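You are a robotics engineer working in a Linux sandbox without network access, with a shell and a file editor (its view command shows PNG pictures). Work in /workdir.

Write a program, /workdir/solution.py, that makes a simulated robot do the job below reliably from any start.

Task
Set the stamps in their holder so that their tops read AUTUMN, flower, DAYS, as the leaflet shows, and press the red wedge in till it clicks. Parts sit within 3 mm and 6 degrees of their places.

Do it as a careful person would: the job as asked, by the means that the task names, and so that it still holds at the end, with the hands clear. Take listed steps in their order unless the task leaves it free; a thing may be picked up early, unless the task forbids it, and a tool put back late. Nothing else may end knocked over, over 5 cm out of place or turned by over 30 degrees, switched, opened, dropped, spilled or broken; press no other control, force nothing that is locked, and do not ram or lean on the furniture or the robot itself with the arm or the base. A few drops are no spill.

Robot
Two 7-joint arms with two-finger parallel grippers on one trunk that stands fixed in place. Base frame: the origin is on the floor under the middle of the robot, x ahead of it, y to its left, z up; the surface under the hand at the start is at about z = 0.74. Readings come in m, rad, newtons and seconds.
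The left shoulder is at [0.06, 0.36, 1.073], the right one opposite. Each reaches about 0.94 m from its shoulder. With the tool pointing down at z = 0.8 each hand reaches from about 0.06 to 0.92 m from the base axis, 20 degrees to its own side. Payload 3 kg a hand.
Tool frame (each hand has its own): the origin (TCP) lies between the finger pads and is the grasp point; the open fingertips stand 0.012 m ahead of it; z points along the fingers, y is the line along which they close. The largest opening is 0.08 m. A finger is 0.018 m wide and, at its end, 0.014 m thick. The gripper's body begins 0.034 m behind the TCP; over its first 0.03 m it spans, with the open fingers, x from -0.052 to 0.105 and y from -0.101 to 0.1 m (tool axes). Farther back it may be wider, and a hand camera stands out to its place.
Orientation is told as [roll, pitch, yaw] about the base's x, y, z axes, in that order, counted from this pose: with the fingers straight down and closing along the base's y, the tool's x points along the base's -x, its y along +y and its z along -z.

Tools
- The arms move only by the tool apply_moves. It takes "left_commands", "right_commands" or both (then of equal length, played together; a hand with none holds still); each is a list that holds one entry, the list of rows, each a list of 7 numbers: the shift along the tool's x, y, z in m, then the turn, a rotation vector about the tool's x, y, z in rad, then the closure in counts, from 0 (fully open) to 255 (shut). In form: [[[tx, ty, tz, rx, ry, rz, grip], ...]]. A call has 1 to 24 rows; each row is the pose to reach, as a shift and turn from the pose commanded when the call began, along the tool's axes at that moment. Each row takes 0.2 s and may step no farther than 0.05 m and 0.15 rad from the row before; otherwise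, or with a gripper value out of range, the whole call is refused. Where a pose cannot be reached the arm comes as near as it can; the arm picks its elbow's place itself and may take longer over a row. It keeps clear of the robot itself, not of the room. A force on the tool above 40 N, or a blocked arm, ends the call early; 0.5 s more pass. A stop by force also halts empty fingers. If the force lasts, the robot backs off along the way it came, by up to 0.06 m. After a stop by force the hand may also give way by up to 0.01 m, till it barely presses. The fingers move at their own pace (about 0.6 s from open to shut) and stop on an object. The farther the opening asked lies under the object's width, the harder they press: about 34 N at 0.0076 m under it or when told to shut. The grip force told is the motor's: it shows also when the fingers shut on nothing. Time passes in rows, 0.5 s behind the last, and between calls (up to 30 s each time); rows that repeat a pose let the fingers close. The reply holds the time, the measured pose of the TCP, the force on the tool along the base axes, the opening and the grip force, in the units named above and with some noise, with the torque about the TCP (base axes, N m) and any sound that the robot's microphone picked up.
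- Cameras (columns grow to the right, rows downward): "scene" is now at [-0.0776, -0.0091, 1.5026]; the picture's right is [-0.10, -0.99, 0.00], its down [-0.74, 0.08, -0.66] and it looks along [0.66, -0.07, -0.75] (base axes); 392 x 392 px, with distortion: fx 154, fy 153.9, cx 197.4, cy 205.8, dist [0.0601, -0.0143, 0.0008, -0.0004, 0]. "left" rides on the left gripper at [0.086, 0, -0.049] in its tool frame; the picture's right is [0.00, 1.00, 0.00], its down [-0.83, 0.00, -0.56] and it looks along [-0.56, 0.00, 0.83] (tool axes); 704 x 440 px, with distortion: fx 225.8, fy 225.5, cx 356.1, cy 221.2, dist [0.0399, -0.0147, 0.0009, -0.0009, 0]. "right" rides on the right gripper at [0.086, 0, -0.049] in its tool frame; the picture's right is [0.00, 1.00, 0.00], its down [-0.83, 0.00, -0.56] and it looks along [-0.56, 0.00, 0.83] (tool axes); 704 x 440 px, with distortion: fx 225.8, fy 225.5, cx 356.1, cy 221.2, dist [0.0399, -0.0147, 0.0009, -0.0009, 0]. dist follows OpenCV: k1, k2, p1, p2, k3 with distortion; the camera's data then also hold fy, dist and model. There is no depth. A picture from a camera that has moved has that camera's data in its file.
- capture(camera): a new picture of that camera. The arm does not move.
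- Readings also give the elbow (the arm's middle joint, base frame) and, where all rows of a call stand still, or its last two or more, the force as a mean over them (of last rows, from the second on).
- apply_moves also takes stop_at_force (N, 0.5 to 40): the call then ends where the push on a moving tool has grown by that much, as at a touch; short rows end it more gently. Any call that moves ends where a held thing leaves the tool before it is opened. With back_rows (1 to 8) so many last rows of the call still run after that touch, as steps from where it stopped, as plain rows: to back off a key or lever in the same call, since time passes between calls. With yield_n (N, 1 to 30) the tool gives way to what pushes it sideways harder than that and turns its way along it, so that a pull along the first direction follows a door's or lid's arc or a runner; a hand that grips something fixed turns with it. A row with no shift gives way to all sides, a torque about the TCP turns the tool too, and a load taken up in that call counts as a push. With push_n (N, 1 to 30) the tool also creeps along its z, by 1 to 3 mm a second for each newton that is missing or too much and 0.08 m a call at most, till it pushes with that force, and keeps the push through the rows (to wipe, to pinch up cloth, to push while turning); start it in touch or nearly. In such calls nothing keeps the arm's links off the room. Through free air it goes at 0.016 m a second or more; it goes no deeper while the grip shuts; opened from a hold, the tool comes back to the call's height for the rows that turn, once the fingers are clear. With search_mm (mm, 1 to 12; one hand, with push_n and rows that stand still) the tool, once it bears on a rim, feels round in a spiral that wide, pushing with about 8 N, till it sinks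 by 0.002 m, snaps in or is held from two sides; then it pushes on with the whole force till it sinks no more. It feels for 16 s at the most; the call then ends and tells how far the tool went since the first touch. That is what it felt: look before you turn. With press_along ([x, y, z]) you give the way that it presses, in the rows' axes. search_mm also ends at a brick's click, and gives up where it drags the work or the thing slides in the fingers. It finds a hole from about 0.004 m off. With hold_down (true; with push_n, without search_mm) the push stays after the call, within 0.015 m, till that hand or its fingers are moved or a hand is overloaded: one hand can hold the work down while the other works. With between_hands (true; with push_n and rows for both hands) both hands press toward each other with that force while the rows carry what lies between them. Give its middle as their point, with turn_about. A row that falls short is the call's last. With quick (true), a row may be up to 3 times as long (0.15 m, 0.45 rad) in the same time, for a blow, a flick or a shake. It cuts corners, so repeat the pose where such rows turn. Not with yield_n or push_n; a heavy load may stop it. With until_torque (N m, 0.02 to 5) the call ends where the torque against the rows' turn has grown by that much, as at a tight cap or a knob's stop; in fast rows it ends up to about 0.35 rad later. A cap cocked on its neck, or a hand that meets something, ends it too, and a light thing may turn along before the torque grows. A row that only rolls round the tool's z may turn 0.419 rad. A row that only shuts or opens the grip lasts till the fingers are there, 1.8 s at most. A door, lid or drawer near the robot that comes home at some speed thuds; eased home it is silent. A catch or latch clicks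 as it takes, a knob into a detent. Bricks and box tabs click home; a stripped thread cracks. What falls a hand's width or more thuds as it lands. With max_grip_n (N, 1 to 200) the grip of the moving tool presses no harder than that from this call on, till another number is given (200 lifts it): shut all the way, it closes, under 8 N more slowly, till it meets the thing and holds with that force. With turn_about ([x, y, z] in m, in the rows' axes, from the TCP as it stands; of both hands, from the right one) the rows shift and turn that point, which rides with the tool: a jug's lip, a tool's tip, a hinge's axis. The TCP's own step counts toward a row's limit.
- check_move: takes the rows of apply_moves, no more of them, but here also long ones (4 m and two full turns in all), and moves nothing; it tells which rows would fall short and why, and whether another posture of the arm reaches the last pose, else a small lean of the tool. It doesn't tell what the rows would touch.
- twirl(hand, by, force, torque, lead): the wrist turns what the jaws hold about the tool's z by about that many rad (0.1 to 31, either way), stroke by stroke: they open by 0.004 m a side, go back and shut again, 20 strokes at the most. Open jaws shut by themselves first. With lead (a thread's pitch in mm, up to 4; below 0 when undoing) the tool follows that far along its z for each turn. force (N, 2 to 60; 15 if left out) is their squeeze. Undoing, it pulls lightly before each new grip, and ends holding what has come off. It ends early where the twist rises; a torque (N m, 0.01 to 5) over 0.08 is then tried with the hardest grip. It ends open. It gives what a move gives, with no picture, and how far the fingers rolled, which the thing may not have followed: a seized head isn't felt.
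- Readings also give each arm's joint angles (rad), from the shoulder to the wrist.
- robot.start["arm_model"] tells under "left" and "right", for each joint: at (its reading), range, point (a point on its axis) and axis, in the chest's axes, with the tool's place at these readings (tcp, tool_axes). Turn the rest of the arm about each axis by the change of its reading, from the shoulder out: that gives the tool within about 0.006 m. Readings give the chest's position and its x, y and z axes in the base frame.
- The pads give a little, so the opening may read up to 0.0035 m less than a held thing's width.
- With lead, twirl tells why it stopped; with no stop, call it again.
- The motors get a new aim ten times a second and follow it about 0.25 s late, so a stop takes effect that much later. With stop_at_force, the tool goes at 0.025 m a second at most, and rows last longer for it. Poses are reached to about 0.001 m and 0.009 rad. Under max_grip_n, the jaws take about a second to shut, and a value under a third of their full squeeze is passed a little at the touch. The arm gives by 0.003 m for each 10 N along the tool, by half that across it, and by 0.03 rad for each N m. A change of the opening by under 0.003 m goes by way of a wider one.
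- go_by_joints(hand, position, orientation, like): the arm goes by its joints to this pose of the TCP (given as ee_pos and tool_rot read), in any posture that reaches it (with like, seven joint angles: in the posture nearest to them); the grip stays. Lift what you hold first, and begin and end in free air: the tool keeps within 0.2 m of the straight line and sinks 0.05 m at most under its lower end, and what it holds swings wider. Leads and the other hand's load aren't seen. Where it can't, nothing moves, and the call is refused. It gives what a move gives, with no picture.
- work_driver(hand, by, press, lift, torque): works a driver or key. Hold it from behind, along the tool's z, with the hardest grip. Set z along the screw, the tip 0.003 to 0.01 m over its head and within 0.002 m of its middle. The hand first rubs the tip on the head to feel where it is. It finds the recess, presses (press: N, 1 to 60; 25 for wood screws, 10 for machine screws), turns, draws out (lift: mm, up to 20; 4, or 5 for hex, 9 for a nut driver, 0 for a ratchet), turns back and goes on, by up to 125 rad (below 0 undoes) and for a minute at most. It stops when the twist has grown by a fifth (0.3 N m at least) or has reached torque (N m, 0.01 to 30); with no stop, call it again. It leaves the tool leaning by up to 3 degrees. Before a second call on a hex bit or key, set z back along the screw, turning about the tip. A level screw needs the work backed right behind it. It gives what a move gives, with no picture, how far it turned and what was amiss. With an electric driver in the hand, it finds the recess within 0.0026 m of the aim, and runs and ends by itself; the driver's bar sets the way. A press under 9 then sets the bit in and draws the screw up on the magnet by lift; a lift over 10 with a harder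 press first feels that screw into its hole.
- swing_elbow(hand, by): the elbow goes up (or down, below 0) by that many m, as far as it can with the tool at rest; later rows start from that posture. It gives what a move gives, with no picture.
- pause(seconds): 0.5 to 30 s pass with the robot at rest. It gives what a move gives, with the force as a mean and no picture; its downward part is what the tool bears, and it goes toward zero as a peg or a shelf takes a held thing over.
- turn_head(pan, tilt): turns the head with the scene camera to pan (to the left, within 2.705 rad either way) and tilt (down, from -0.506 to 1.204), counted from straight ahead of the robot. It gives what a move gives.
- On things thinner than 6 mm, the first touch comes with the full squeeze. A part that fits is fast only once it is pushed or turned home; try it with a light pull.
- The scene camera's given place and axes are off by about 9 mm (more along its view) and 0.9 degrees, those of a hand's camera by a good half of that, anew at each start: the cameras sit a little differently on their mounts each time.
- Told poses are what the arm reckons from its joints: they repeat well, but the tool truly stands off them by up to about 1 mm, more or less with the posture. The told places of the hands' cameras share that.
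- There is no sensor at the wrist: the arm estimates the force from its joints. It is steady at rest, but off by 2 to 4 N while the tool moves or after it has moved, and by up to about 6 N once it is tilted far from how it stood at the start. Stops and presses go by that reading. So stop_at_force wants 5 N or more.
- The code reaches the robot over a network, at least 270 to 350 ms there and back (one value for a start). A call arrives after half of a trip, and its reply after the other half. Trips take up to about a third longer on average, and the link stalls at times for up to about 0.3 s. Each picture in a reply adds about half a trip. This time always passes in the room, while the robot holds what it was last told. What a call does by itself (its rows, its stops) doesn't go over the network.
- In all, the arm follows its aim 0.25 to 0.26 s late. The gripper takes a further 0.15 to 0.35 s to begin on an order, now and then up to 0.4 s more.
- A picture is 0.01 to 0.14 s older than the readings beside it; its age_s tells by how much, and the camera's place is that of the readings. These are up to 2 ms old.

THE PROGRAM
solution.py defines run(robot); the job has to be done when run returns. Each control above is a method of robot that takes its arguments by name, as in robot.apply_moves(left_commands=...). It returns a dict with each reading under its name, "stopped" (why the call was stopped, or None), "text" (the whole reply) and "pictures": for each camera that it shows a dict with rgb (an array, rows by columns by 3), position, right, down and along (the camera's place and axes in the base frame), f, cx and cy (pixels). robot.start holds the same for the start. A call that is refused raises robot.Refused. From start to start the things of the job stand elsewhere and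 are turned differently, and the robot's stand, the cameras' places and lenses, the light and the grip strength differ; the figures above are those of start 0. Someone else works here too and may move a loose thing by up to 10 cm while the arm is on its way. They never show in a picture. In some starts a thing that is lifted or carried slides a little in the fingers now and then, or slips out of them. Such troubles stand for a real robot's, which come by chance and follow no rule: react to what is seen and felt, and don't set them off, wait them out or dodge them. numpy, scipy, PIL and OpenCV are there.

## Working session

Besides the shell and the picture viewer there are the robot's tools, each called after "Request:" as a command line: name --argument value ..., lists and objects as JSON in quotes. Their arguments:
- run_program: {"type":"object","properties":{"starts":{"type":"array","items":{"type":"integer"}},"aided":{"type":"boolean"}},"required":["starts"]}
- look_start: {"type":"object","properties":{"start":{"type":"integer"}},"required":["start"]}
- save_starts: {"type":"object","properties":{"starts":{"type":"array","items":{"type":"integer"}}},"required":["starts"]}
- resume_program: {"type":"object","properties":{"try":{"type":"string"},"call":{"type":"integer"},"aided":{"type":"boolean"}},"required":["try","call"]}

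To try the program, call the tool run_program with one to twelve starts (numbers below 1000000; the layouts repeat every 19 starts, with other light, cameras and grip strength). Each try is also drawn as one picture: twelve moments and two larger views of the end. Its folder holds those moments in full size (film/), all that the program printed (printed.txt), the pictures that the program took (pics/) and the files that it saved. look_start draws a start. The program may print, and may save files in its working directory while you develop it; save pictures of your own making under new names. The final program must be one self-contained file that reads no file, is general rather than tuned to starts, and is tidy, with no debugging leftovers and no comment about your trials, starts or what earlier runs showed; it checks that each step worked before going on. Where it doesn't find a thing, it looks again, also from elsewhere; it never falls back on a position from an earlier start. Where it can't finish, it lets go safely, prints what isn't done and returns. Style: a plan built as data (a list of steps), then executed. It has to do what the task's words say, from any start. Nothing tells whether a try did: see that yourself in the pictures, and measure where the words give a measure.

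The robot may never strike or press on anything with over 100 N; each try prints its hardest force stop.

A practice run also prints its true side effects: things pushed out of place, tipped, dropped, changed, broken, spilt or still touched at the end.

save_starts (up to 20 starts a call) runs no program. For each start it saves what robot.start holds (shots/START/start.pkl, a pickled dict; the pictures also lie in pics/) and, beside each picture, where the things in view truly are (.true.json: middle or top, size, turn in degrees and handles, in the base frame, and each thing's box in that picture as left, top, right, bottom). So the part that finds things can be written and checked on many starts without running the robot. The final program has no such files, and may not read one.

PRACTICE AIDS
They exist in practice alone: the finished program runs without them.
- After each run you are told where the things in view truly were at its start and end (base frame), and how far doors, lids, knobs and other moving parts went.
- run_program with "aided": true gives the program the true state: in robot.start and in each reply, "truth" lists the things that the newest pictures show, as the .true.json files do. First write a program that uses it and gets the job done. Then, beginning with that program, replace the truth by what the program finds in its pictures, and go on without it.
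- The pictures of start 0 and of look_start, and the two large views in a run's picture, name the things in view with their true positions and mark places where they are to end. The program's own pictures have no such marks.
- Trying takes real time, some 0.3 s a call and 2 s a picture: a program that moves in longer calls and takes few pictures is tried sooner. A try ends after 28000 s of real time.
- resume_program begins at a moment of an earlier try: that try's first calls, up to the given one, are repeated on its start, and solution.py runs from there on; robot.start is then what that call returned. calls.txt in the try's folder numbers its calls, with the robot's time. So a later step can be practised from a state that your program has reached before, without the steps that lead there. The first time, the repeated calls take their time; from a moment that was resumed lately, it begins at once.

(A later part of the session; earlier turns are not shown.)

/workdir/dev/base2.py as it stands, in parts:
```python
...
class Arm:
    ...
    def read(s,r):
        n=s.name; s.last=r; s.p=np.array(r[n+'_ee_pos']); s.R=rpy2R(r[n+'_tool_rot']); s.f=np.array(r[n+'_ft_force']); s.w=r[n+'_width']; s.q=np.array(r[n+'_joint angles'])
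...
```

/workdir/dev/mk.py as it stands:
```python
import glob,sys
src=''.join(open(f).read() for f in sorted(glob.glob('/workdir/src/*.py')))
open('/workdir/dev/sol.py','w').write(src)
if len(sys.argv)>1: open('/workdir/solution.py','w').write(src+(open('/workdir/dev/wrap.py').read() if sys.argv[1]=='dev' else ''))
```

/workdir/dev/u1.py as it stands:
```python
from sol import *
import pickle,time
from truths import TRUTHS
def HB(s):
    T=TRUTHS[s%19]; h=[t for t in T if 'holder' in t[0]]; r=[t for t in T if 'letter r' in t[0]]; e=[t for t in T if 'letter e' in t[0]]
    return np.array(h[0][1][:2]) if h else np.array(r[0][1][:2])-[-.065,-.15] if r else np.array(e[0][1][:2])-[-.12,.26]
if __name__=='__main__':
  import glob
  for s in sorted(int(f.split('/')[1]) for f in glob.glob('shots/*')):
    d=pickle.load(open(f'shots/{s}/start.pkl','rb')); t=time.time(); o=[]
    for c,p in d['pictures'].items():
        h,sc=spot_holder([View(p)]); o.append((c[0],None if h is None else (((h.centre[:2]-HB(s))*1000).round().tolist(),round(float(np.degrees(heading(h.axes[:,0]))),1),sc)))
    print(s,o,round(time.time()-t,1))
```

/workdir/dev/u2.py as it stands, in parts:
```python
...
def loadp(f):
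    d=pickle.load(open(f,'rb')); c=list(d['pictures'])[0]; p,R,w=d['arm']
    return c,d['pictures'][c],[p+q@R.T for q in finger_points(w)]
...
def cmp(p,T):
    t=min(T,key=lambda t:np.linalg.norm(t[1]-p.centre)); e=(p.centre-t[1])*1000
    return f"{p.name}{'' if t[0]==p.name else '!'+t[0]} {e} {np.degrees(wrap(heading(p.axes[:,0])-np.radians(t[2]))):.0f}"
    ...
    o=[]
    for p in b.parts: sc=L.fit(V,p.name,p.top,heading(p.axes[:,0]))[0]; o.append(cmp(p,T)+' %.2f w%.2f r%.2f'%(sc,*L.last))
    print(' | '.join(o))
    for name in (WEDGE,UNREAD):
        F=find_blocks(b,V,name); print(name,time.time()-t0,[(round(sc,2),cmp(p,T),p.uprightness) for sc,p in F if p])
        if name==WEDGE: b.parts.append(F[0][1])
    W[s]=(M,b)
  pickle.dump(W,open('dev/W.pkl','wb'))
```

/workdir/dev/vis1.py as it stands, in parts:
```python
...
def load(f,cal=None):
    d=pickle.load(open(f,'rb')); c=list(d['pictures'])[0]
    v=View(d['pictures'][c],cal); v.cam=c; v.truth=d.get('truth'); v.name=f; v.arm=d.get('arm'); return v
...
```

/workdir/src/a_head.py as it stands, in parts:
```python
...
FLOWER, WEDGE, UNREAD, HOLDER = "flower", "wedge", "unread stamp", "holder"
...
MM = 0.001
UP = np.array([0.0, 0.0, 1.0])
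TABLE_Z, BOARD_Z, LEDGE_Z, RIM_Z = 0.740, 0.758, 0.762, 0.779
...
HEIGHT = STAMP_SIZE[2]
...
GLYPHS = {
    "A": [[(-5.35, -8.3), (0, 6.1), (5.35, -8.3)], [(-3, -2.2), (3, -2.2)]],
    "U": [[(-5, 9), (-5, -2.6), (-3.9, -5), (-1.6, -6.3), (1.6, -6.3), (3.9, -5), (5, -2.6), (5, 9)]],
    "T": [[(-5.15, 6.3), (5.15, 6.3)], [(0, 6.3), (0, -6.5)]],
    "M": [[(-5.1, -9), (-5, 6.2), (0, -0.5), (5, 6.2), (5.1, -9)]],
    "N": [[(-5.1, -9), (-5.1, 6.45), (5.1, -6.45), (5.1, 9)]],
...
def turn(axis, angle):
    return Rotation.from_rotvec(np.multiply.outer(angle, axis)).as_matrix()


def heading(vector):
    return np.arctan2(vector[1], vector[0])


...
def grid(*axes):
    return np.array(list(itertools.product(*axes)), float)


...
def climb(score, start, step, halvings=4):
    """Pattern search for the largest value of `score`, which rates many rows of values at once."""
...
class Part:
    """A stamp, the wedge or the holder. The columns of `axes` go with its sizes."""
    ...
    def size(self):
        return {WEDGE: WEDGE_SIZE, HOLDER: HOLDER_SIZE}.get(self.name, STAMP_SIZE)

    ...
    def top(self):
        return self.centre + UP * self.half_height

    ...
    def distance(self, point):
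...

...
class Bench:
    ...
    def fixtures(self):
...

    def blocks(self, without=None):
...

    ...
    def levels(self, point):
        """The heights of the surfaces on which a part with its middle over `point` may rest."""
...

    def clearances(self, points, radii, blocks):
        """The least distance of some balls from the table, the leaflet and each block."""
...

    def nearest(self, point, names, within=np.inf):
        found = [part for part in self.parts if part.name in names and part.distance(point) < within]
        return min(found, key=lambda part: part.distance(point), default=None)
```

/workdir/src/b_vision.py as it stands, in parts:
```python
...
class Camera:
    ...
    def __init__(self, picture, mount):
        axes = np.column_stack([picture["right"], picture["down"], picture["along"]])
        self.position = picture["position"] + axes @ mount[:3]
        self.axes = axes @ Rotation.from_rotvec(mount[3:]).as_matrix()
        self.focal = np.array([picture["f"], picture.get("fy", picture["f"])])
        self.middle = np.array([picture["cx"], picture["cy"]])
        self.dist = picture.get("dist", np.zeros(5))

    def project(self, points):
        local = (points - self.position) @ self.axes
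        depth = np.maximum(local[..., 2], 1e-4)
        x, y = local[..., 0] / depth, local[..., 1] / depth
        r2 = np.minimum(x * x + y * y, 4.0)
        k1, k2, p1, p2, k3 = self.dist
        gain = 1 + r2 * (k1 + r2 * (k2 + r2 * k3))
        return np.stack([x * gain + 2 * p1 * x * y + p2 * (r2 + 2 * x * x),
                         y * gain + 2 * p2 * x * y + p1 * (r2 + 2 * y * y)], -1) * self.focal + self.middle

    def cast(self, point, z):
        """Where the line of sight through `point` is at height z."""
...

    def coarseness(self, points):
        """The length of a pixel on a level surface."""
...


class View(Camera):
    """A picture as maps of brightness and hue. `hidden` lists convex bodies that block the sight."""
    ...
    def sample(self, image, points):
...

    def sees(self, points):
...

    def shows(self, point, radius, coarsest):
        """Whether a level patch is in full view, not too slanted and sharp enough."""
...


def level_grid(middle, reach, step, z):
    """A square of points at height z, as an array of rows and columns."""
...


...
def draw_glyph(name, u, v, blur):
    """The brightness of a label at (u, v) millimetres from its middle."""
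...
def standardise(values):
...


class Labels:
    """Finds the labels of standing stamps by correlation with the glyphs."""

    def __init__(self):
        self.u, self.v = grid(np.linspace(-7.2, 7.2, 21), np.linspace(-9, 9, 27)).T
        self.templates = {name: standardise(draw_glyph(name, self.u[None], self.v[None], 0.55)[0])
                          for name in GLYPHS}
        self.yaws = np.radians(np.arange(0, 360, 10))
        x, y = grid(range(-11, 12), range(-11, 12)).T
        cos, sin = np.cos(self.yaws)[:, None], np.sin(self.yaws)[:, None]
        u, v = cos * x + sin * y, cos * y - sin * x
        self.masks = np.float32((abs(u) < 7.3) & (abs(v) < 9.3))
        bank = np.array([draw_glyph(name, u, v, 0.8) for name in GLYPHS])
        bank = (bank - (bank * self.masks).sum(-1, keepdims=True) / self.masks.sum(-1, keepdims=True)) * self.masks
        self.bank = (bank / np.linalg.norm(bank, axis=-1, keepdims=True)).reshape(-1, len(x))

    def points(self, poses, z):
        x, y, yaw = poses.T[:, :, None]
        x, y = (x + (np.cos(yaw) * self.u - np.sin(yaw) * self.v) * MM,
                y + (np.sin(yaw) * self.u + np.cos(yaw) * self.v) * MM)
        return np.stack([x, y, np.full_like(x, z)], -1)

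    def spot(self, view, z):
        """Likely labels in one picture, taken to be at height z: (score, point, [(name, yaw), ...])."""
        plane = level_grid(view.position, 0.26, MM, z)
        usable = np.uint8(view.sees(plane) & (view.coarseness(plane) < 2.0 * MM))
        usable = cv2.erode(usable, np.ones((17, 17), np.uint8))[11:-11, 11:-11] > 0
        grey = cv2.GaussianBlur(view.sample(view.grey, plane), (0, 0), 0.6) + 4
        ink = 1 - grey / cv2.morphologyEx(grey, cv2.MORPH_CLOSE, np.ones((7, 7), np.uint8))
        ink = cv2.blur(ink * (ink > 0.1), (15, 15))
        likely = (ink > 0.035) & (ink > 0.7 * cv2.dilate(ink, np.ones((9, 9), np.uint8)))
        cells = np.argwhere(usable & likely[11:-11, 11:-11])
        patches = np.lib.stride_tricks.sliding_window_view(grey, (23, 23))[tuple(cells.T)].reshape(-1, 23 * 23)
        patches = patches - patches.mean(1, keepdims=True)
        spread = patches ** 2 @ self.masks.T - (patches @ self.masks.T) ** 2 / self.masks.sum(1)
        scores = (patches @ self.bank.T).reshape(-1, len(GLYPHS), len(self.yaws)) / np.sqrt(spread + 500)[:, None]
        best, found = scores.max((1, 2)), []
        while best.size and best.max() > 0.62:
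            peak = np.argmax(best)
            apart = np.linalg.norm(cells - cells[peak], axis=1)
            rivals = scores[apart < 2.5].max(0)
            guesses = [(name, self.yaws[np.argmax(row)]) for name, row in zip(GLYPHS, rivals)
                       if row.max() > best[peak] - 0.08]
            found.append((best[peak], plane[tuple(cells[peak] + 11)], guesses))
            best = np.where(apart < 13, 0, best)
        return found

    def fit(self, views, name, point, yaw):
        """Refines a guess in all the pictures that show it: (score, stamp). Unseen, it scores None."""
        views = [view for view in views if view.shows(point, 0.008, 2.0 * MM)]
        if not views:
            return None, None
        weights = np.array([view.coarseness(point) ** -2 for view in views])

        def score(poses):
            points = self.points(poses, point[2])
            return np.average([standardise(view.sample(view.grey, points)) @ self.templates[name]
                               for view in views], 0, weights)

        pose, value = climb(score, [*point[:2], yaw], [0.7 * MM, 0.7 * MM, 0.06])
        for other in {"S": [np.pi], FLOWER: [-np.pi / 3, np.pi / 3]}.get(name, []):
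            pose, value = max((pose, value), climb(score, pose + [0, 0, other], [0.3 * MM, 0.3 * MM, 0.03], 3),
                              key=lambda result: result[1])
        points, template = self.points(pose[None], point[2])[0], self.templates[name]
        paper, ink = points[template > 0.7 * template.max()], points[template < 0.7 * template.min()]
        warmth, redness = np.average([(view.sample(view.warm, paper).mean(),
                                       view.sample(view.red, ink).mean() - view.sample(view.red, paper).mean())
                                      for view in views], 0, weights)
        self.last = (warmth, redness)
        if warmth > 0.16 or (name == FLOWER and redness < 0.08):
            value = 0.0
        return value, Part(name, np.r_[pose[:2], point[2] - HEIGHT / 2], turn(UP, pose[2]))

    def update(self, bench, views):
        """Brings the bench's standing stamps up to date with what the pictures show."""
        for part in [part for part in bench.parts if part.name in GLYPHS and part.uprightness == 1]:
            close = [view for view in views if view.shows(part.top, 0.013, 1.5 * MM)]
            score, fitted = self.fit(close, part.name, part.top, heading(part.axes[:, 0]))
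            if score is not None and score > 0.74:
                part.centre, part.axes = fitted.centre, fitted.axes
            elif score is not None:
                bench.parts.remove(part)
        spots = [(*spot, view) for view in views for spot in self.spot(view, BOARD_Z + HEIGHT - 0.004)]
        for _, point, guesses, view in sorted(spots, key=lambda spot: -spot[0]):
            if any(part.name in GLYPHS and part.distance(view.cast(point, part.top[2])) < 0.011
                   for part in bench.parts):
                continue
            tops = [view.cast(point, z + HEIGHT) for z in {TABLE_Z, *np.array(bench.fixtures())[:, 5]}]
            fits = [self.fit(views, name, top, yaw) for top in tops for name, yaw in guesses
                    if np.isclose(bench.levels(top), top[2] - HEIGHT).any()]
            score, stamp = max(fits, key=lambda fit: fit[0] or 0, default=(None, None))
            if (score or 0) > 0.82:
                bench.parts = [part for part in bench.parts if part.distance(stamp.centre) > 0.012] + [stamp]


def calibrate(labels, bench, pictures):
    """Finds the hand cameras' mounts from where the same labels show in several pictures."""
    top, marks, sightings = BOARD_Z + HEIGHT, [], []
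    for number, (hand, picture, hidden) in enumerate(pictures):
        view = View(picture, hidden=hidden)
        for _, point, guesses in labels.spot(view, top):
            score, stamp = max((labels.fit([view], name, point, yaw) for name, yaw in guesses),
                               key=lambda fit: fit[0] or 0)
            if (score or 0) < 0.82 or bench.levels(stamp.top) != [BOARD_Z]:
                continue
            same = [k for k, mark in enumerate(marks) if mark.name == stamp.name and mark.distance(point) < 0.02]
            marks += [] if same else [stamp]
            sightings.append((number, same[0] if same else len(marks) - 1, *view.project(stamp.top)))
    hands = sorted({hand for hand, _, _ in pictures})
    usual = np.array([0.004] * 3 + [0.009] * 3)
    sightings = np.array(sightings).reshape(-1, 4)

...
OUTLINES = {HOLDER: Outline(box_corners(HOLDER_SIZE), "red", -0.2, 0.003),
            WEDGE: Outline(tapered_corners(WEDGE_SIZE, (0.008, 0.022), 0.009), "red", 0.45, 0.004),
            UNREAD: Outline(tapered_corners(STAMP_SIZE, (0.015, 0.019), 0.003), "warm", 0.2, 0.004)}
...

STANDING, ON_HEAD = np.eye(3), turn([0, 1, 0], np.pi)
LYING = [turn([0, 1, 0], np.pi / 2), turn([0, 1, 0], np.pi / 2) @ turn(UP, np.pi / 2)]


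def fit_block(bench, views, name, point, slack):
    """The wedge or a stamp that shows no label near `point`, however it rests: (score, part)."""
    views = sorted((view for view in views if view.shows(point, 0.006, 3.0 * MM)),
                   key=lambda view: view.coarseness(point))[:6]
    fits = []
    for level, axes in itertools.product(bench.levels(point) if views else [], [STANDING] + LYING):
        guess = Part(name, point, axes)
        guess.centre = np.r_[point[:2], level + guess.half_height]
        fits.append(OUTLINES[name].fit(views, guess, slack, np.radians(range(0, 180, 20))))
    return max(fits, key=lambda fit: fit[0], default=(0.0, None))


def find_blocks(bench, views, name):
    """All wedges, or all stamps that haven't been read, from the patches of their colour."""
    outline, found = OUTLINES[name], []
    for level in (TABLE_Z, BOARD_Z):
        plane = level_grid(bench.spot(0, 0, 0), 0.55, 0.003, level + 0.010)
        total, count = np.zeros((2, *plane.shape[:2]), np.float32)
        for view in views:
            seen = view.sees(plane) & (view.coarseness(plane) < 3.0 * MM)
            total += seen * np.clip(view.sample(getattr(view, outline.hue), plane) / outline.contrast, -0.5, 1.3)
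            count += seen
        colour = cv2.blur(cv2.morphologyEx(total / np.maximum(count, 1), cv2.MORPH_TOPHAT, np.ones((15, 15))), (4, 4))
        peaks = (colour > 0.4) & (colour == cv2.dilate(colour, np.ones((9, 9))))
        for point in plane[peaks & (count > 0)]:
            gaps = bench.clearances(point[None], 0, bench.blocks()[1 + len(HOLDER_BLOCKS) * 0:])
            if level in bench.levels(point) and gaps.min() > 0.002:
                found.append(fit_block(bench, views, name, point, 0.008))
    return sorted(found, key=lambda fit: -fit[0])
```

```bash
cd /workdir && python3 - <<'E'
s=open('src/b_vision.py').read()
a=s.index("class Labels:"); b=s.index("def calibrate(")
s=s[:a]+'''class Labels:
    """Finds the labels of standing stamps by correlation with the glyphs."""

    def __init__(self):
        self.u, self.v = grid(np.linspace(-7.2, 7.2, 21), np.linspace(-9, 9, 27)).T
        self.templates = {name: standardise(np.vstack([draw_glyph(name, self.u[None], self.v[None], blur)
                                                       for blur in (0.35, 0.6, 0.95)])) for name in GLYPHS}
        self.yaws = np.radians(np.arange(0, 360, 10))
        u, v = self.turned(-self.yaws, *grid(range(-11, 12), range(-11, 12)).T)
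        self.masks = np.float32((abs(u) < 7.3) & (abs(v) < 9.3))
        bank = np.array([draw_glyph(name, u, v, 0.8) for name in GLYPHS])
        bank -= (bank * self.masks).sum(-1, keepdims=True) / self.masks.sum(-1, keepdims=True)
        self.bank = standardise(bank * self.masks).reshape(-1, 23 * 23)

    @staticmethod
    def turned(yaws, u, v):
        cos, sin = np.cos(yaws)[:, None], np.sin(yaws)[:, None]
        return cos * u - sin * v, sin * u + cos * v

    def spot(self, view, z):
        """Likely labels in one picture, taken to be at height z: (score, point, [(name, yaw), ...])."""
        plane = level_grid(view.position, 0.26, MM, z)
        usable = np.uint8(view.sees(plane) & (view.coarseness(plane) < 2.0 * MM))
        usable = cv2.erode(usable, np.ones((17, 17), np.uint8)) > 0
        grey = cv2.GaussianBlur(view.sample(view.grey, plane), (0, 0), 0.6) + 4
        ink = 1 - grey / cv2.morphologyEx(grey, cv2.MORPH_CLOSE, np.ones((7, 7), np.uint8))
        ink = cv2.blur(ink * (ink > 0.1), (15, 15))
        likely = usable & (ink > 0.035) & (ink > 0.7 * cv2.dilate(ink, np.ones((9, 9), np.uint8)))
        cells = np.argwhere(likely[11:-11, 11:-11])
        patches = np.lib.stride_tricks.sliding_window_view(grey, (23, 23))[tuple(cells.T)].reshape(-1, 23 * 23)
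        patches = patches - patches.mean(1, keepdims=True)
        spread = patches ** 2 @ self.masks.T - (patches @ self.masks.T) ** 2 / self.masks.sum(1)
        scores = (patches @ self.bank.T).reshape(-1, len(GLYPHS), len(self.yaws)) / np.sqrt(spread + 500)[:, None]
        best, found = scores.max((1, 2)), []
        while best.size and best.max() > 0.72:
            peak = np.argmax(best)
            apart = np.linalg.norm(cells - cells[peak], axis=1)
            guesses = [(name, self.yaws[np.argmax(row)]) for name, row in zip(GLYPHS, scores[apart < 2.5].max(0))
                       if row.max() > best[peak] - 0.08]
            found.append((best[peak], plane[tuple(cells[peak] + 11)], guesses))
            best = np.where(apart < 13, 0, best)
        return found

    def fit(self, views, name, top, yaw):
        """Refines a guess at a label in all the pictures that show it: (score, stamp)."""
        views = [view for view in views if view.shows(top, 0.008, 2.0 * MM)]
        if not views:
            return 0.0, None
        weights = [view.coarseness(top) ** -2 for view in views]
        plane, templates = level_grid(top, 20 * MM, 0.4 * MM, top[2]), self.templates[name]
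        patches = [view.sample(view.grey, plane) + 4 for view in views]
        blend = np.float32(np.average([patch / patch[35:65, 35:65].mean() for patch in patches], 0, weights))

        def cut(patch, poses):
            x, y = np.array(self.turned(poses[:, 2], self.u, self.v)) + poses.T[:2, :, None]
            return cv2.remap(patch, np.float32(y / 0.4 + 50), np.float32(x / 0.4 + 50), cv2.INTER_LINEAR)

        def score(poses, patch=blend):
            return (standardise(cut(patch, poses)) @ templates.T).max(1)

        pose, _ = climb(score, [0, 0, yaw], [0.8, 0.8, 0.06])
        alike = {"S": [0, np.pi], FLOWER: [0, -np.pi / 3, np.pi / 3]}.get(name, [0])
        pose, _ = max((climb(score, pose + [0, 0, other], [0.3, 0.3, 0.03], 3) for other in alike),
                      key=lambda result: result[1])
        paper, ink = templates[0] > 0.7 * templates[0].max(), templates[0] < 0.7 * templates[0].min()

        def mean(maps, where):
            return np.average([cut(patch, pose[None])[0, where].mean() for patch in maps], 0, weights)

        warm, red = ([view.sample(getattr(view, hue), plane) for view in views] for hue in ("warm", "red"))
        self.last = (mean(warm, paper), mean(red, ink) - mean(red, paper), mean([blend], ink) / mean([blend], paper))
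        label_like = (mean(warm, paper) < 0.19 and mean([blend], ink) < 0.7 * mean([blend], paper)
                      and (name != FLOWER or mean(red, ink) > mean(red, paper) + 0.1))
        value = np.average([score(pose[None], patch)[0] for patch in patches], 0, weights)
        return value * label_like, Part(name, top + np.r_[pose[:2] * MM, -HEIGHT / 2], turn(UP, pose[2]))

    def update(self, bench, views):
        """Brings the bench's standing stamps up to date with what the pictures show."""
        for part in [part for part in bench.parts if part.name in GLYPHS]:
            close = [view for view in views if view.shows(part.top, 0.013, 1.3 * MM)]
            score, fitted = self.fit(close, part.name, part.top, heading(part.axes[:, 0]))
            if score > 0.8:
                part.centre, part.axes = fitted.centre, fitted.axes
            elif close:
                bench.parts.remove(part)
        heights = HEIGHT + np.unique([TABLE_Z, *np.array(bench.fixtures())[:, 5]])
        spots = [(*spot, view) for view in views for spot in self.spot(view, BOARD_Z + HEIGHT - 0.004)]
        for _, point, guesses, view in sorted(spots, key=lambda spot: -spot[0]):
            if any(part.name in GLYPHS and part.distance(view.cast(point, part.top[2])) < 0.011
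                   for part in bench.parts):
                continue
            tops = [view.cast(point, z) for z in heights]
            fits = [self.fit(views, name, top, yaw) for top in tops
                    if np.isclose(bench.levels(top), top[2] - HEIGHT).any() for name, yaw in guesses]
            score, stamp = max(fits, key=lambda fit: fit[0], default=(0.0, None))
            if score > 0.85:
                bench.add(stamp)


'''+s[b:]
s=s.replace("key=lambda fit: fit[0] or 0)\n            if (score or 0) < 0.82","key=lambda fit: fit[0])\n            if score < 0.85")
s=s.replace("local = (points - self.position) @ self.axes\n        depth","local = np.float32((points - self.position) @ self.axes) if np.size(points) > 300 else (points - self.position) @ self.axes\n        depth") if 0 else s
s=s.replace('self.dist = picture.get("dist", np.zeros(5))','self.dist = [float(term) for term in picture.get("dist", np.zeros(5))]')
s=s.replace('''        local = (points - self.position) @ self.axes
        depth = np.maximum(local[..., 2], 1e-4)
        x, y = local[..., 0] / depth, local[..., 1] / depth
''','''        x, y, depth = self.axes.T @ (points - self.position).reshape(-1, 3).T
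        x, y = (x, y) / np.maximum(depth, 1e-4)
''').replace('''        return np.stack([x * gain + 2 * p1 * x * y + p2 * (r2 + 2 * x * x),
                         y * gain + 2 * p2 * x * y + p1 * (r2 + 2 * y * y)], -1) * self.focal + self.middle
''','''        gain += 2 * (p2 * x + p1 * y)
        return np.stack([(x * gain + p2 * r2) * self.focal[0] + self.middle[0],
                         (y * gain + p1 * r2) * self.focal[1] + self.middle[1]], -1).reshape(*points.shape[:-1], 2)
''')
a=s.index("STANDING, ON_HEAD")
s=s[:a]+'''LYING = [turn([0, 1, 0], np.pi / 2), turn([0, 1, 0], np.pi / 2) @ turn(UP, np.pi / 2)]
END_FOR_END = turn([0, 1, 0], np.pi)


def fit_block(bench, views, name, point):
    """The wedge, or a stamp that shows no label, near `point`, however it rests: (score, part)."""
    views = sorted((view for view in views if view.shows(point, 0.006, 3.0 * MM)),
                   key=lambda view: view.coarseness(point))[:5]
    fits = []
    for level, axes in itertools.product(bench.levels(point) if views else [], [np.eye(3)] + LYING):
        guess = Part(name, point, axes)
        guess.centre = np.r_[point[:2], level + guess.half_height]
        fits.append(OUTLINES[name].fit(views, guess, 0.008, np.radians(range(0, 180, 20))))
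    return max(fits, key=lambda fit: fit[0], default=(0.0, None))


def tell_ends(views, part):
    """Refits a block with its foot at the right end: the wedge's taper or a stamp's red rubber."""
    outline = OUTLINES[part.name]
    fits = [outline.fit(views, replace(part, axes=part.axes @ flip)) for flip in (np.eye(3), END_FOR_END)]
    if part.name == WEDGE:
        print('   ends', [round(f[0], 3) for f in fits])
        return max(fits, key=lambda fit: fit[0])
    rubber_on_top = 0.0
    for view, end in itertools.product(views, (-1, 1)):
        face = part.centre + grid((-0.004, 0, 0.004), (-0.005, 0, 0.005), [end * HEIGHT / 2]) @ part.axes.T
        sight = view.position - face[4]
        facing = max(end * part.axes[:, 2] @ sight / np.linalg.norm(sight) - 0.2, 0) * view.sees(face).all()
        rubber_on_top += end * facing * (view.sample(view.red, face).mean() - 0.15)
        if facing: print('   end', end, round(facing, 2), view.sample(view.red, face).mean().round(2))
    return fits[int(rubber_on_top > 0)]


def find_blocks(bench, views, name):
    """Adds to the bench the wedge, or the stamps that show no label, found by their colour."""
    outline, fits = OUTLINES[name], []
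    for level in (TABLE_Z, BOARD_Z):
        plane = level_grid(bench.spot(0, 0, 0), 0.55, 0.003, level + 0.010)
        total, count = np.zeros((2, *plane.shape[:2]), np.float32)
        for view in views:
            seen = view.sees(plane) & (view.coarseness(plane) < 3.0 * MM)
            total += seen * np.clip(view.sample(getattr(view, outline.hue), plane) / outline.contrast, -0.5, 1.3)
            count += seen
        colour = cv2.morphologyEx(total / np.maximum(count, 1), cv2.MORPH_TOPHAT, np.ones((15, 15)))
        colour = cv2.GaussianBlur(colour, (0, 0), 1.3)
        for point in plane[(colour > 0.4) & (colour == cv2.dilate(colour, np.ones((9, 9))))]:
            if level in bench.levels(point) and bench.clearances(point[None], 0, bench.blocks()[1:]).min() > 0.002:
                fits.append(fit_block(bench, views, name, point))
    for score, part in sorted(fits, key=lambda fit: -fit[0]):
        if score > 0.33 and all(other.distance(part.centre) > 0.016 for other in bench.parts):
            bench.add(part)
            if name == WEDGE:
                break

'''
open('src/b_vision.py','w').write(s)
s=open('src/a_head.py').read()
s=s.replace('''    def nearest(self''','''    def add(self, part):
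        """Notes a part in place of whatever was thought to be there."""
        self.parts = [other for other in self.parts if other.distance(part.centre) > 0.012] + [part]

    def nearest(self''')
open('src/a_head.py','w').write(s)
s=open('dev/u2.py').read()
s=s.replace("w%.2f r%.2f'","w%.2f r%.2f k%.2f'")
a=s.index("    for name in (WEDGE"); b=s.index("    W[s]=")
s=s[:a]+'''    for name in (WEDGE,UNREAD):
        find_blocks(b,V,name); print(name,time.time()-t0,[(cmp(p,T),p.uprightness) for p in b.parts if p.name==name])
    C=[View(p,M[c],hd) for c,p,hd in [loadp(f) for f in sorted(glob.glob(f'runs/006_start{s}/c*_*.pkl'))]]
    for p in [p for p in b.parts if p.name in (WEDGE,UNREAD)]:
        vs=[v for v in C if v.shows(p.centre,.01,1.1*MM)]
        sc,q=fit_block(b,vs,p.name,p.centre); sc,q=tell_ends(vs,q); print(' close',len(vs),round(sc,2),cmp(q,T),q.uprightness,'top dir %.0f'%np.degrees(heading(q.axes[:,2])),time.time()-t0)
'''+s[b:]
open('dev/u2.py','w').write(s)
E
python3 dev/mk.py; python3 dev/u2.py
```

```text
0 holder raw 0.27 [5.3 0.9] 0.9157459735870361
{'left': array([-1.9,  2.5,  5.8, -0.4,  1.6,  6.9]), 'right': array([ 0.5, -4.4, -2.4,  0.4, -3.9, -1.6])} 3.2799808979034424
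holder 0.43 [ 1.1 -1.1] -89.95245745971269Traceback (most recent call last):
  File "/workdir/dev/u2.py", line 25, in <module>
    b=Bench(h); L.update(b,V); print(time.time()-t0, len(b.parts), len([t for t in T if t[3]==0 and t[0]!='wedge']))
                ~~~~~~~~^^^^^
  File "/workdir/dev/sol.py", line 384, in update
    fits = [self.fit(views, name, top, yaw) for top in tops
            ~~~~~~~~^^^^^^^^^^^^^^^^^^^^^^^
  File "/workdir/dev/sol.py", line 362, in fit
    self.last = (mean(warm, paper), mean(red, ink) - mean(red, paper), mean([blend], ink) / mean([blend], paper))
                                                                       ~~~~^^^^^^^^^^^^^^
  File "/workdir/dev/sol.py", line 359, in mean
    return np.average([cut(patch, pose[None])[0, where].mean() for patch in maps], 0, weights)
           ~~~~~~~~~~^^^^^^^^^^^^^^^^^^^^^^^^^^^^^^^^^^^^^^^^^^^^^^^^^^^^^^^^^^^^^^^^^^^^^^^^^
    wgt = _weights_are_valid(weights=weights, a=a, axis=axis)
    raise ValueError(
        "Shape of weights must be consistent with "
        "shape of a along specified axis.")
ValueError: Shape of weights must be consistent with shape of a along specified axis.
```

```bash
cd /workdir && python3 - <<'E'
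s=open('src/b_vision.py').read()
a=s.index("        def mean(maps, where):"); b=s.index("        value = np.average([score(pose[None], patch)")
s=s[:a]+'''        grey = cut(blend, pose[None])[0]
        warm, red = (np.average([cut(view.sample(getattr(view, hue), plane), pose[None])[0] for view in views],
                                0, weights) for hue in ("warm", "red"))
        self.last = (warm[paper].mean(), red[ink].mean() - red[paper].mean(), grey[ink].mean() / grey[paper].mean())
        label_like = (warm[paper].mean() < 0.19 and grey[ink].mean() < 0.7 * grey[paper].mean()
                      and (name != FLOWER or red[ink].mean() > red[paper].mean() + 0.1))
'''+s[b:]
s=s.replace("templates[0].min()\n\n        grey","templates[0].min()\n        grey")
open('src/b_vision.py','w').write(s)
E
python3 dev/mk.py; python3 dev/u2.py
```

```text
0 holder raw 0.27 [5.3 0.9] 1.0489330291748047
{'left': array([-1.9,  2.5,  5.8, -0.4,  1.6,  6.9]), 'right': array([ 0.5, -4.4, -2.4,  0.4, -3.9, -1.6])} 3.737403392791748
holder 0.43 [ 1.1 -1.1] -89.95245745971269
6.472388744354248 12 12
A [-0.6 -0.8  0. ] 1 0.98 w0.11 r0.04 k0.36 | M [-0.6 -1.   0. ] 1 0.98 w0.05 r0.04 k0.34 | E [-0.6 -1.   0. ] 1 0.97 w0.04 r0.04 k0.29 | A [-0.2 -0.9  0. ] 1 0.95 w0.01 r0.03 k0.39 | R [ 0.5 -0.2  0. ] 0 0.98 w0.09 r0.06 k0.29 | T [ 0.5 -0.5  0. ] -0 0.96 w0.05 r0.04 k0.40 | S [ 0.5 -0.1  0. ] -0 0.96 w0.03 r0.03 k0.38 | O [-0.4 -1.2  0. ] 1 0.92 w0.06 r0.05 k0.34 | Y [ 0.2 -0.2  0. ] -0 0.96 w0.04 r0.02 k0.48 | U [-0.4 -0.6  0. ] -0 0.92 w0.04 r0.02 k0.53 | U [ 0.9 -0.2  0. ] 0 0.95 w0.06 r0.02 k0.48 | N [ 0.4 -0.7  0. ] -0 0.94 w0.11 r0.02 k0.55
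wedge 7.500330209732056 [('wedge [ 0.3 -0.4  0. ] 178', 1)]
unread stamp 9.123146772384644 [('unread stamp!D [-0.1 -0.6  0. ] 80', 0), ('unread stamp!flower [ 0.3 -1.2  0. ] 2', 0)]
   ends [0.457, 0.362]
 close 3 0.46 wedge [ 0.7 -0.4  0. ] -180 1 top dir 0 9.505153894424438
   end 1 0.05 0.04
   end -1 0.15 0.33
 close 3 0.51 unread stamp!D [ 0.7 -0.6  0. ] 78 0 top dir 159 9.661708116531372
   end 1 0.02 0.32
   end -1 0.08 0.15
 close 3 0.38 unread stamp!flower [ 1.3 -0.6  0. ] 178 0 top dir -102 9.828418731689453
3 holder raw 0.34 [3.2 1. ] 0.6508486270904541
{'left': array([ -5.1,  -0. ,   4.7,  -8.1,   8.4, -10.4]), 'right': array([-3.2, -2.1,  1.6,  2.9,  4.8,  3.1])} 3.745912790298462
holder 0.43 [ 1.2 -1. ] -89.7857541633074
6.9659342765808105 12 12
E [-0.5 -0.9  0. ] 1 0.95 w0.03 r0.05 k0.30 | N [ 0.5 -1.   0. ] 180 0.97 w0.01 r0.06 k0.37 | A [ 0.5 -0.6  0. ] 0 0.97 w0.02 r0.05 k0.36 | flower [ 0.1 -0.8  0. ] 0 0.96 w0.04 r0.29 k0.44 | R [ 0.6 -0.8  0. ] 0 0.96 w0.09 r0.07 k0.28 | O [-0.7 -0.6  0. ] 180 0.94 w0.05 r0.05 k0.32 | A [-1.1 -0.7  0. ] 0 0.90 w0.02 r0.04 k0.38 | U [ 0.  -1.1  0. ] 0 0.97 w0.02 r0.04 k0.36 | T [ 0.1 -1.1  0. ] 0 0.96 w0.02 r0.04 k0.39 | Y [-0.4 -1.1  0. ] 0 0.98 w-0.06 r0.05 k0.43 | D [ 0.1 -0.6  0. ] 0 0.90 w0.09 r0.04 k0.41 | S [ 0.6 -1.3  0. ] -0 0.94 w0.01 r0.03 k0.37
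wedge 8.16523289680481 [('wedge [ 1.  -1.3  0. ] 180', 1)]
unread stamp 9.10583758354187 [('unread stamp!U [ 0.  -3.7  0. ] -56', 0), ('unread stamp!M [-2.  -1.9  0. ] -179', 0)]
   ends [0.49, 0.366]
 close 5 0.49 wedge [ 0.4 -0.9  0. ] 179 1 top dir 0 9.693449020385742
   end 1 0.41 0.37
   end 1 0.04 0.33
   end 1 0.03 0.29
   end -1 0.04 0.04
 close 6 0.47 unread stamp!U [ 0.4 -0.9  0. ] 122 0 top dir -93 10.043185949325562
   end 1 0.1 0.29
   end 1 0.11 0.3
 close 6 0.52 unread stamp!M [-0.8 -1.1  0. ] 0 0 top dir -170 10.379142045974731
7 holder raw 0.32 [-0.3 -3.2] 0.7438340187072754
{'left': array([-4.1, -1.6, -2.9, -5.7,  2.8,  3.6]), 'right': array([ 1.3,  4.1,  3.4, 11.4,  7.8, -0.3])} 3.6204588413238525
holder 0.4 [-0.1 -0.2] -89.63232584207911
6.533715009689331 13 13
U [-1.8  0.3  0. ] 1 0.97 w0.01 r0.03 k0.49 | A [-1.4  0.   0. ] 0 0.97 w0.07 r0.03 k0.48 | Y [-0.9  0.   0. ] 0 0.94 w0.02 r0.04 k0.41 | O [-1.4  0.2  0. ] -179 0.96 w0.08 r0.04 k0.47 | D [-1.2  0.3  0. ] -0 0.98 w0.02 r0.03 k0.42 | R [ 0.1 -0.3  0. ] 0 0.96 w0.09 r0.06 k0.27 | S [-1.2  0.3  0. ] -0 0.95 w0.06 r0.04 k0.41 | flower [-1.3  0.3  0. ] -180 0.94 w0.07 r0.23 k0.51 | N [-1.3  0.   0. ] -0 0.98 w0.08 r0.04 k0.47 | E [-1.4  0.1  0. ] 0 0.93 w0.03 r0.03 k0.43 | T [-1.3  0.1  0. ] 0 0.97 w-0.05 r0.04 k0.44 | U [-1.6 -0.1  0. ] -1 0.95 w0.05 r0.04 k0.46 | M [-0.8 -0.3  0. ] 0 0.90 w0.10 r0.03 k0.48
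wedge 7.522129058837891 [('wedge [-0.1 -1.1  0. ] 141', 0)]
unread stamp 8.660062551498413 [('unread stamp!A [-2.3  0.1  0. ] 120', 0)]
   ends [0.388, 0.404]
 close 3 0.4 wedge [ 0.3 -0.1  0. ] -39 0 top dir -127 9.006343841552734
   end 1 0.07 0.04
 close 3 0.42 unread stamp!A [-2.1  0.7  0. ] 122 0 top dir 157 9.203343152999878
14 holder raw 0.29 [ 0.3 -4.1] 0.8552639484405518
{'left': array([ 3.7, -0.6, -4. ,  0.7,  3.1,  2.7]), 'right': array([-2.5,  0.2, -4.9,  0.3,  0.2, -1.1])} 3.8328304290771484
holder 0.43 [-0.1 -1.1] -89.79532819356564
6.554560661315918 12 12
R [-0.6 -0.8  0. ] 0 0.96 w0.09 r0.07 k0.24 | A [-0.8  0.3  0. ] -0 0.98 w0.04 r0.03 k0.36 | A [-1.5  0.5  0. ] 0 0.92 w0.06 r0.04 k0.39 | D [-1.1  0.3  0. ] 1 0.94 w0.08 r0.05 k0.31 | E [-1.1  0.2  0. ] 0 0.95 w0.04 r0.04 k0.33 | N [-0.6 -0.7  0. ] 180 0.89 w0.01 r0.03 k0.38 | O [-1.2  0.   0. ] 1 0.96 w0.10 r0.05 k0.34 | T [-0.6 -0.7  0. ] -0 0.96 w0.06 r0.06 k0.27 | U [-1.  -0.8  0. ] 1 0.98 w0.11 r0.05 k0.36 | U [-0.9 -1.1  0. ] -0 0.98 w0.02 r0.04 k0.32 | S [-0.9 -1.   0. ] -0 0.95 w0.03 r0.04 k0.32 | M [-1.1  0.3  0. ] -0 0.91 w0.05 r0.04 k0.36
wedge 7.7059948444366455 [('wedge [-0.9 -0.2  0. ] -2', 1)]
unread stamp 9.506225824356079 [('unread stamp!Y [-1.3 -0.4  0. ] 0', 0), ('unread stamp!flower [-2.7 -1.   0. ] -87', 0)]
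   ends [0.444, 0.362]
 close 3 0.44 wedge [-1.3  0.4  0. ] 1 1 top dir 0 9.905503273010254
   end -1 0.03 0.31
   end 1 0.05 0.05
 close 3 0.46 unread stamp!Y [-1.3  1.6  0. ] 2 0 top dir 158 10.116242170333862
   end 1 0.08 0.31
   end -1 0.11 0.14
   end -1 0.2 0.14
 close 5 0.49 unread stamp!flower [-0.7  0.6  0. ] 90 0 top dir -138 10.484319925308228
```

```bash
cd /workdir && grep -rhoi ".\{0,200\}fall short.\{0,400\}" runs/*/printed.txt runs/*/log.txt 2>/dev/null | head -4 | cut -c1-700; echo ---; grep -rh "stopped\|heard" runs/005_start1/printed.txt runs/005_start1/log.txt 2>/dev/null | cut -c1-330 | sed -n '1,4p;$p'; python3 -c "
import pickle
d=pickle.load(open('shots/3/start.pkl','rb')); print([k for k in d]); print(d['chest position'], d['left_tool_rot'], d['head pan, tilt']); print({k:(type(v).__name__) for k,v in d['pictures']['left'].items()})
print([pickle.load(open(f'shots/{s}/start.pkl','rb'))['chest position'] for s in range(0,19,3)])"; ls runs/005_start1 | head -5; head -3 runs/005_start1/calls.txt | cut -c1-200
```

```text
{'stopped': None, 'text': 'right hand would fall short: row 1 (row 1: the arm is stretched; short by 0.078 m and 0.0 rad; no clear posture reaches the last pose from here)', 'right hand would fall short': 'row 1 (row 1: the arm is stretched; short by 0.078 m and 0.0 rad; no clear posture reaches the last pose from here)', 'truth': [{'name': 'letter a stamp', 'centre': [0.78, 0.281, 0.776], 'size': [0.018, 0.022, 0.036], 'yaw': 69.0, 'tilt': 0, 'foot_top_z': [0.758, 0.794]}, {'name': 'letter a stamp', 'centre': [0.565, 0.006, 0.776], 'size': [0.018, 0.022, 0.036], 'yaw': 122.0, 'tilt': 0, 'foot_t
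---
  left p [0.7559, 0.0701, 0.7991] rpy [0.0, -0.004, -1.569] f [0.1, -1.5, 2.4] w 0.0211 q [0.37, 1.002, 0.035, 1.222, -0.031, 0.918, -1.161] {'stopped': "stopped in row 8 (left hand): the force on the tool changed by as much as was asked; the commanded pose now lies on the row's line, as far along as the tool got", 'stopped in r
  left p [0.7549, 0.0763, 0.8001] rpy [0.0, -0.01, -1.571] f [-0.4, -2.0, 1.7] w 0.0211 q [0.358, 0.986, 0.038, 1.251, -0.03, 0.901, -1.173] {'stopped': "stopped in row 10 (left hand): the force on the tool changed by as much as was asked; the commanded pose now lies on the row's line, as far along as the tool got", 'stopped in 
  right p [0.7583, 0.0355, 0.8301] rpy [-0.014, -0.005, 1.564] f [-2.4, -2.5, 5.5] w 0.0214 q [0.497, 1.218, 0.04, 0.744, -0.044, 1.168, -1.035] {'stopped': 'stopped in row 1 (right hand): the force on the tool passed its limit at 42 N (the readings are from after the stop); the commanded pose is now the measured one', 'stops so
  right p [0.7579, 0.0359, 0.829] rpy [-0.016, -0.007, 1.564] f [-0.7, -2.0, -1.2] w 0.0214 q [0.497, 1.216, 0.042, 0.749, -0.045, 1.161, -1.033] {'stopped': "stopped in row 4 (right hand): the force on the tool changed by as much as was asked; the commanded pose now lies on the row's line, as far along as the tool got", 'stops 
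  right p [0.7545, -0.1235, 0.8012] rpy [-0.002, 0.002, 1.565] f [-0.6, 2.4, 2.0] w 0.0211 q [0.227, 0.929, 0.134, 1.361, -0.145, 0.859, -1.164] {'heard': 'snap', 'stops so far': '2, the hardest at 46 N'}
['stopped', 'text', 'clock', 'left_ee_pos', 'left_tool_rot', 'left_ft_force', 'left_wrist_torque', 'left_width', 'left_grasp_force', 'left_joint angles', 'left_elbow', 'right_ee_pos', 'right_tool_rot', 'right_ft_force', 'right_wrist_torque', 'right_width', 'right_grasp_force', 'right_joint angles', 'right_elbow', 'chest position', 'chest axes', 'head pan, tilt', 'pictures', 'arm_model']
[-0.0001, -0.0, 1.0729] [0.0, 0.002, 0.0] [-0.117, 0.798]
{'position': 'ndarray', 'right': 'ndarray', 'down': 'ndarray', 'along': 'ndarray', 'f': 'float', 'cx': 'float', 'cy': 'float', 'fy': 'float', 'dist': 'ndarray', 'model': 'str', 'age_s': 'float', 'rgb': 'ndarray'}
[[0.0, -0.0001, 1.073], [-0.0001, -0.0, 1.0729], [-0.0, 0.0, 1.073], [-0.0, 0.0, 1.0732], [-0.0, 0.0001, 1.073], [-0.0001, 0.0001, 1.0729], [0.0001, 0.0001, 1.0729]]
0_a.pkl
0_b.pkl
0_c.pkl
0_d.pkl
0_e.pkl
1 3.1 s apply_moves
2 4.9 s apply_moves
3 10.6 s apply_moves
```

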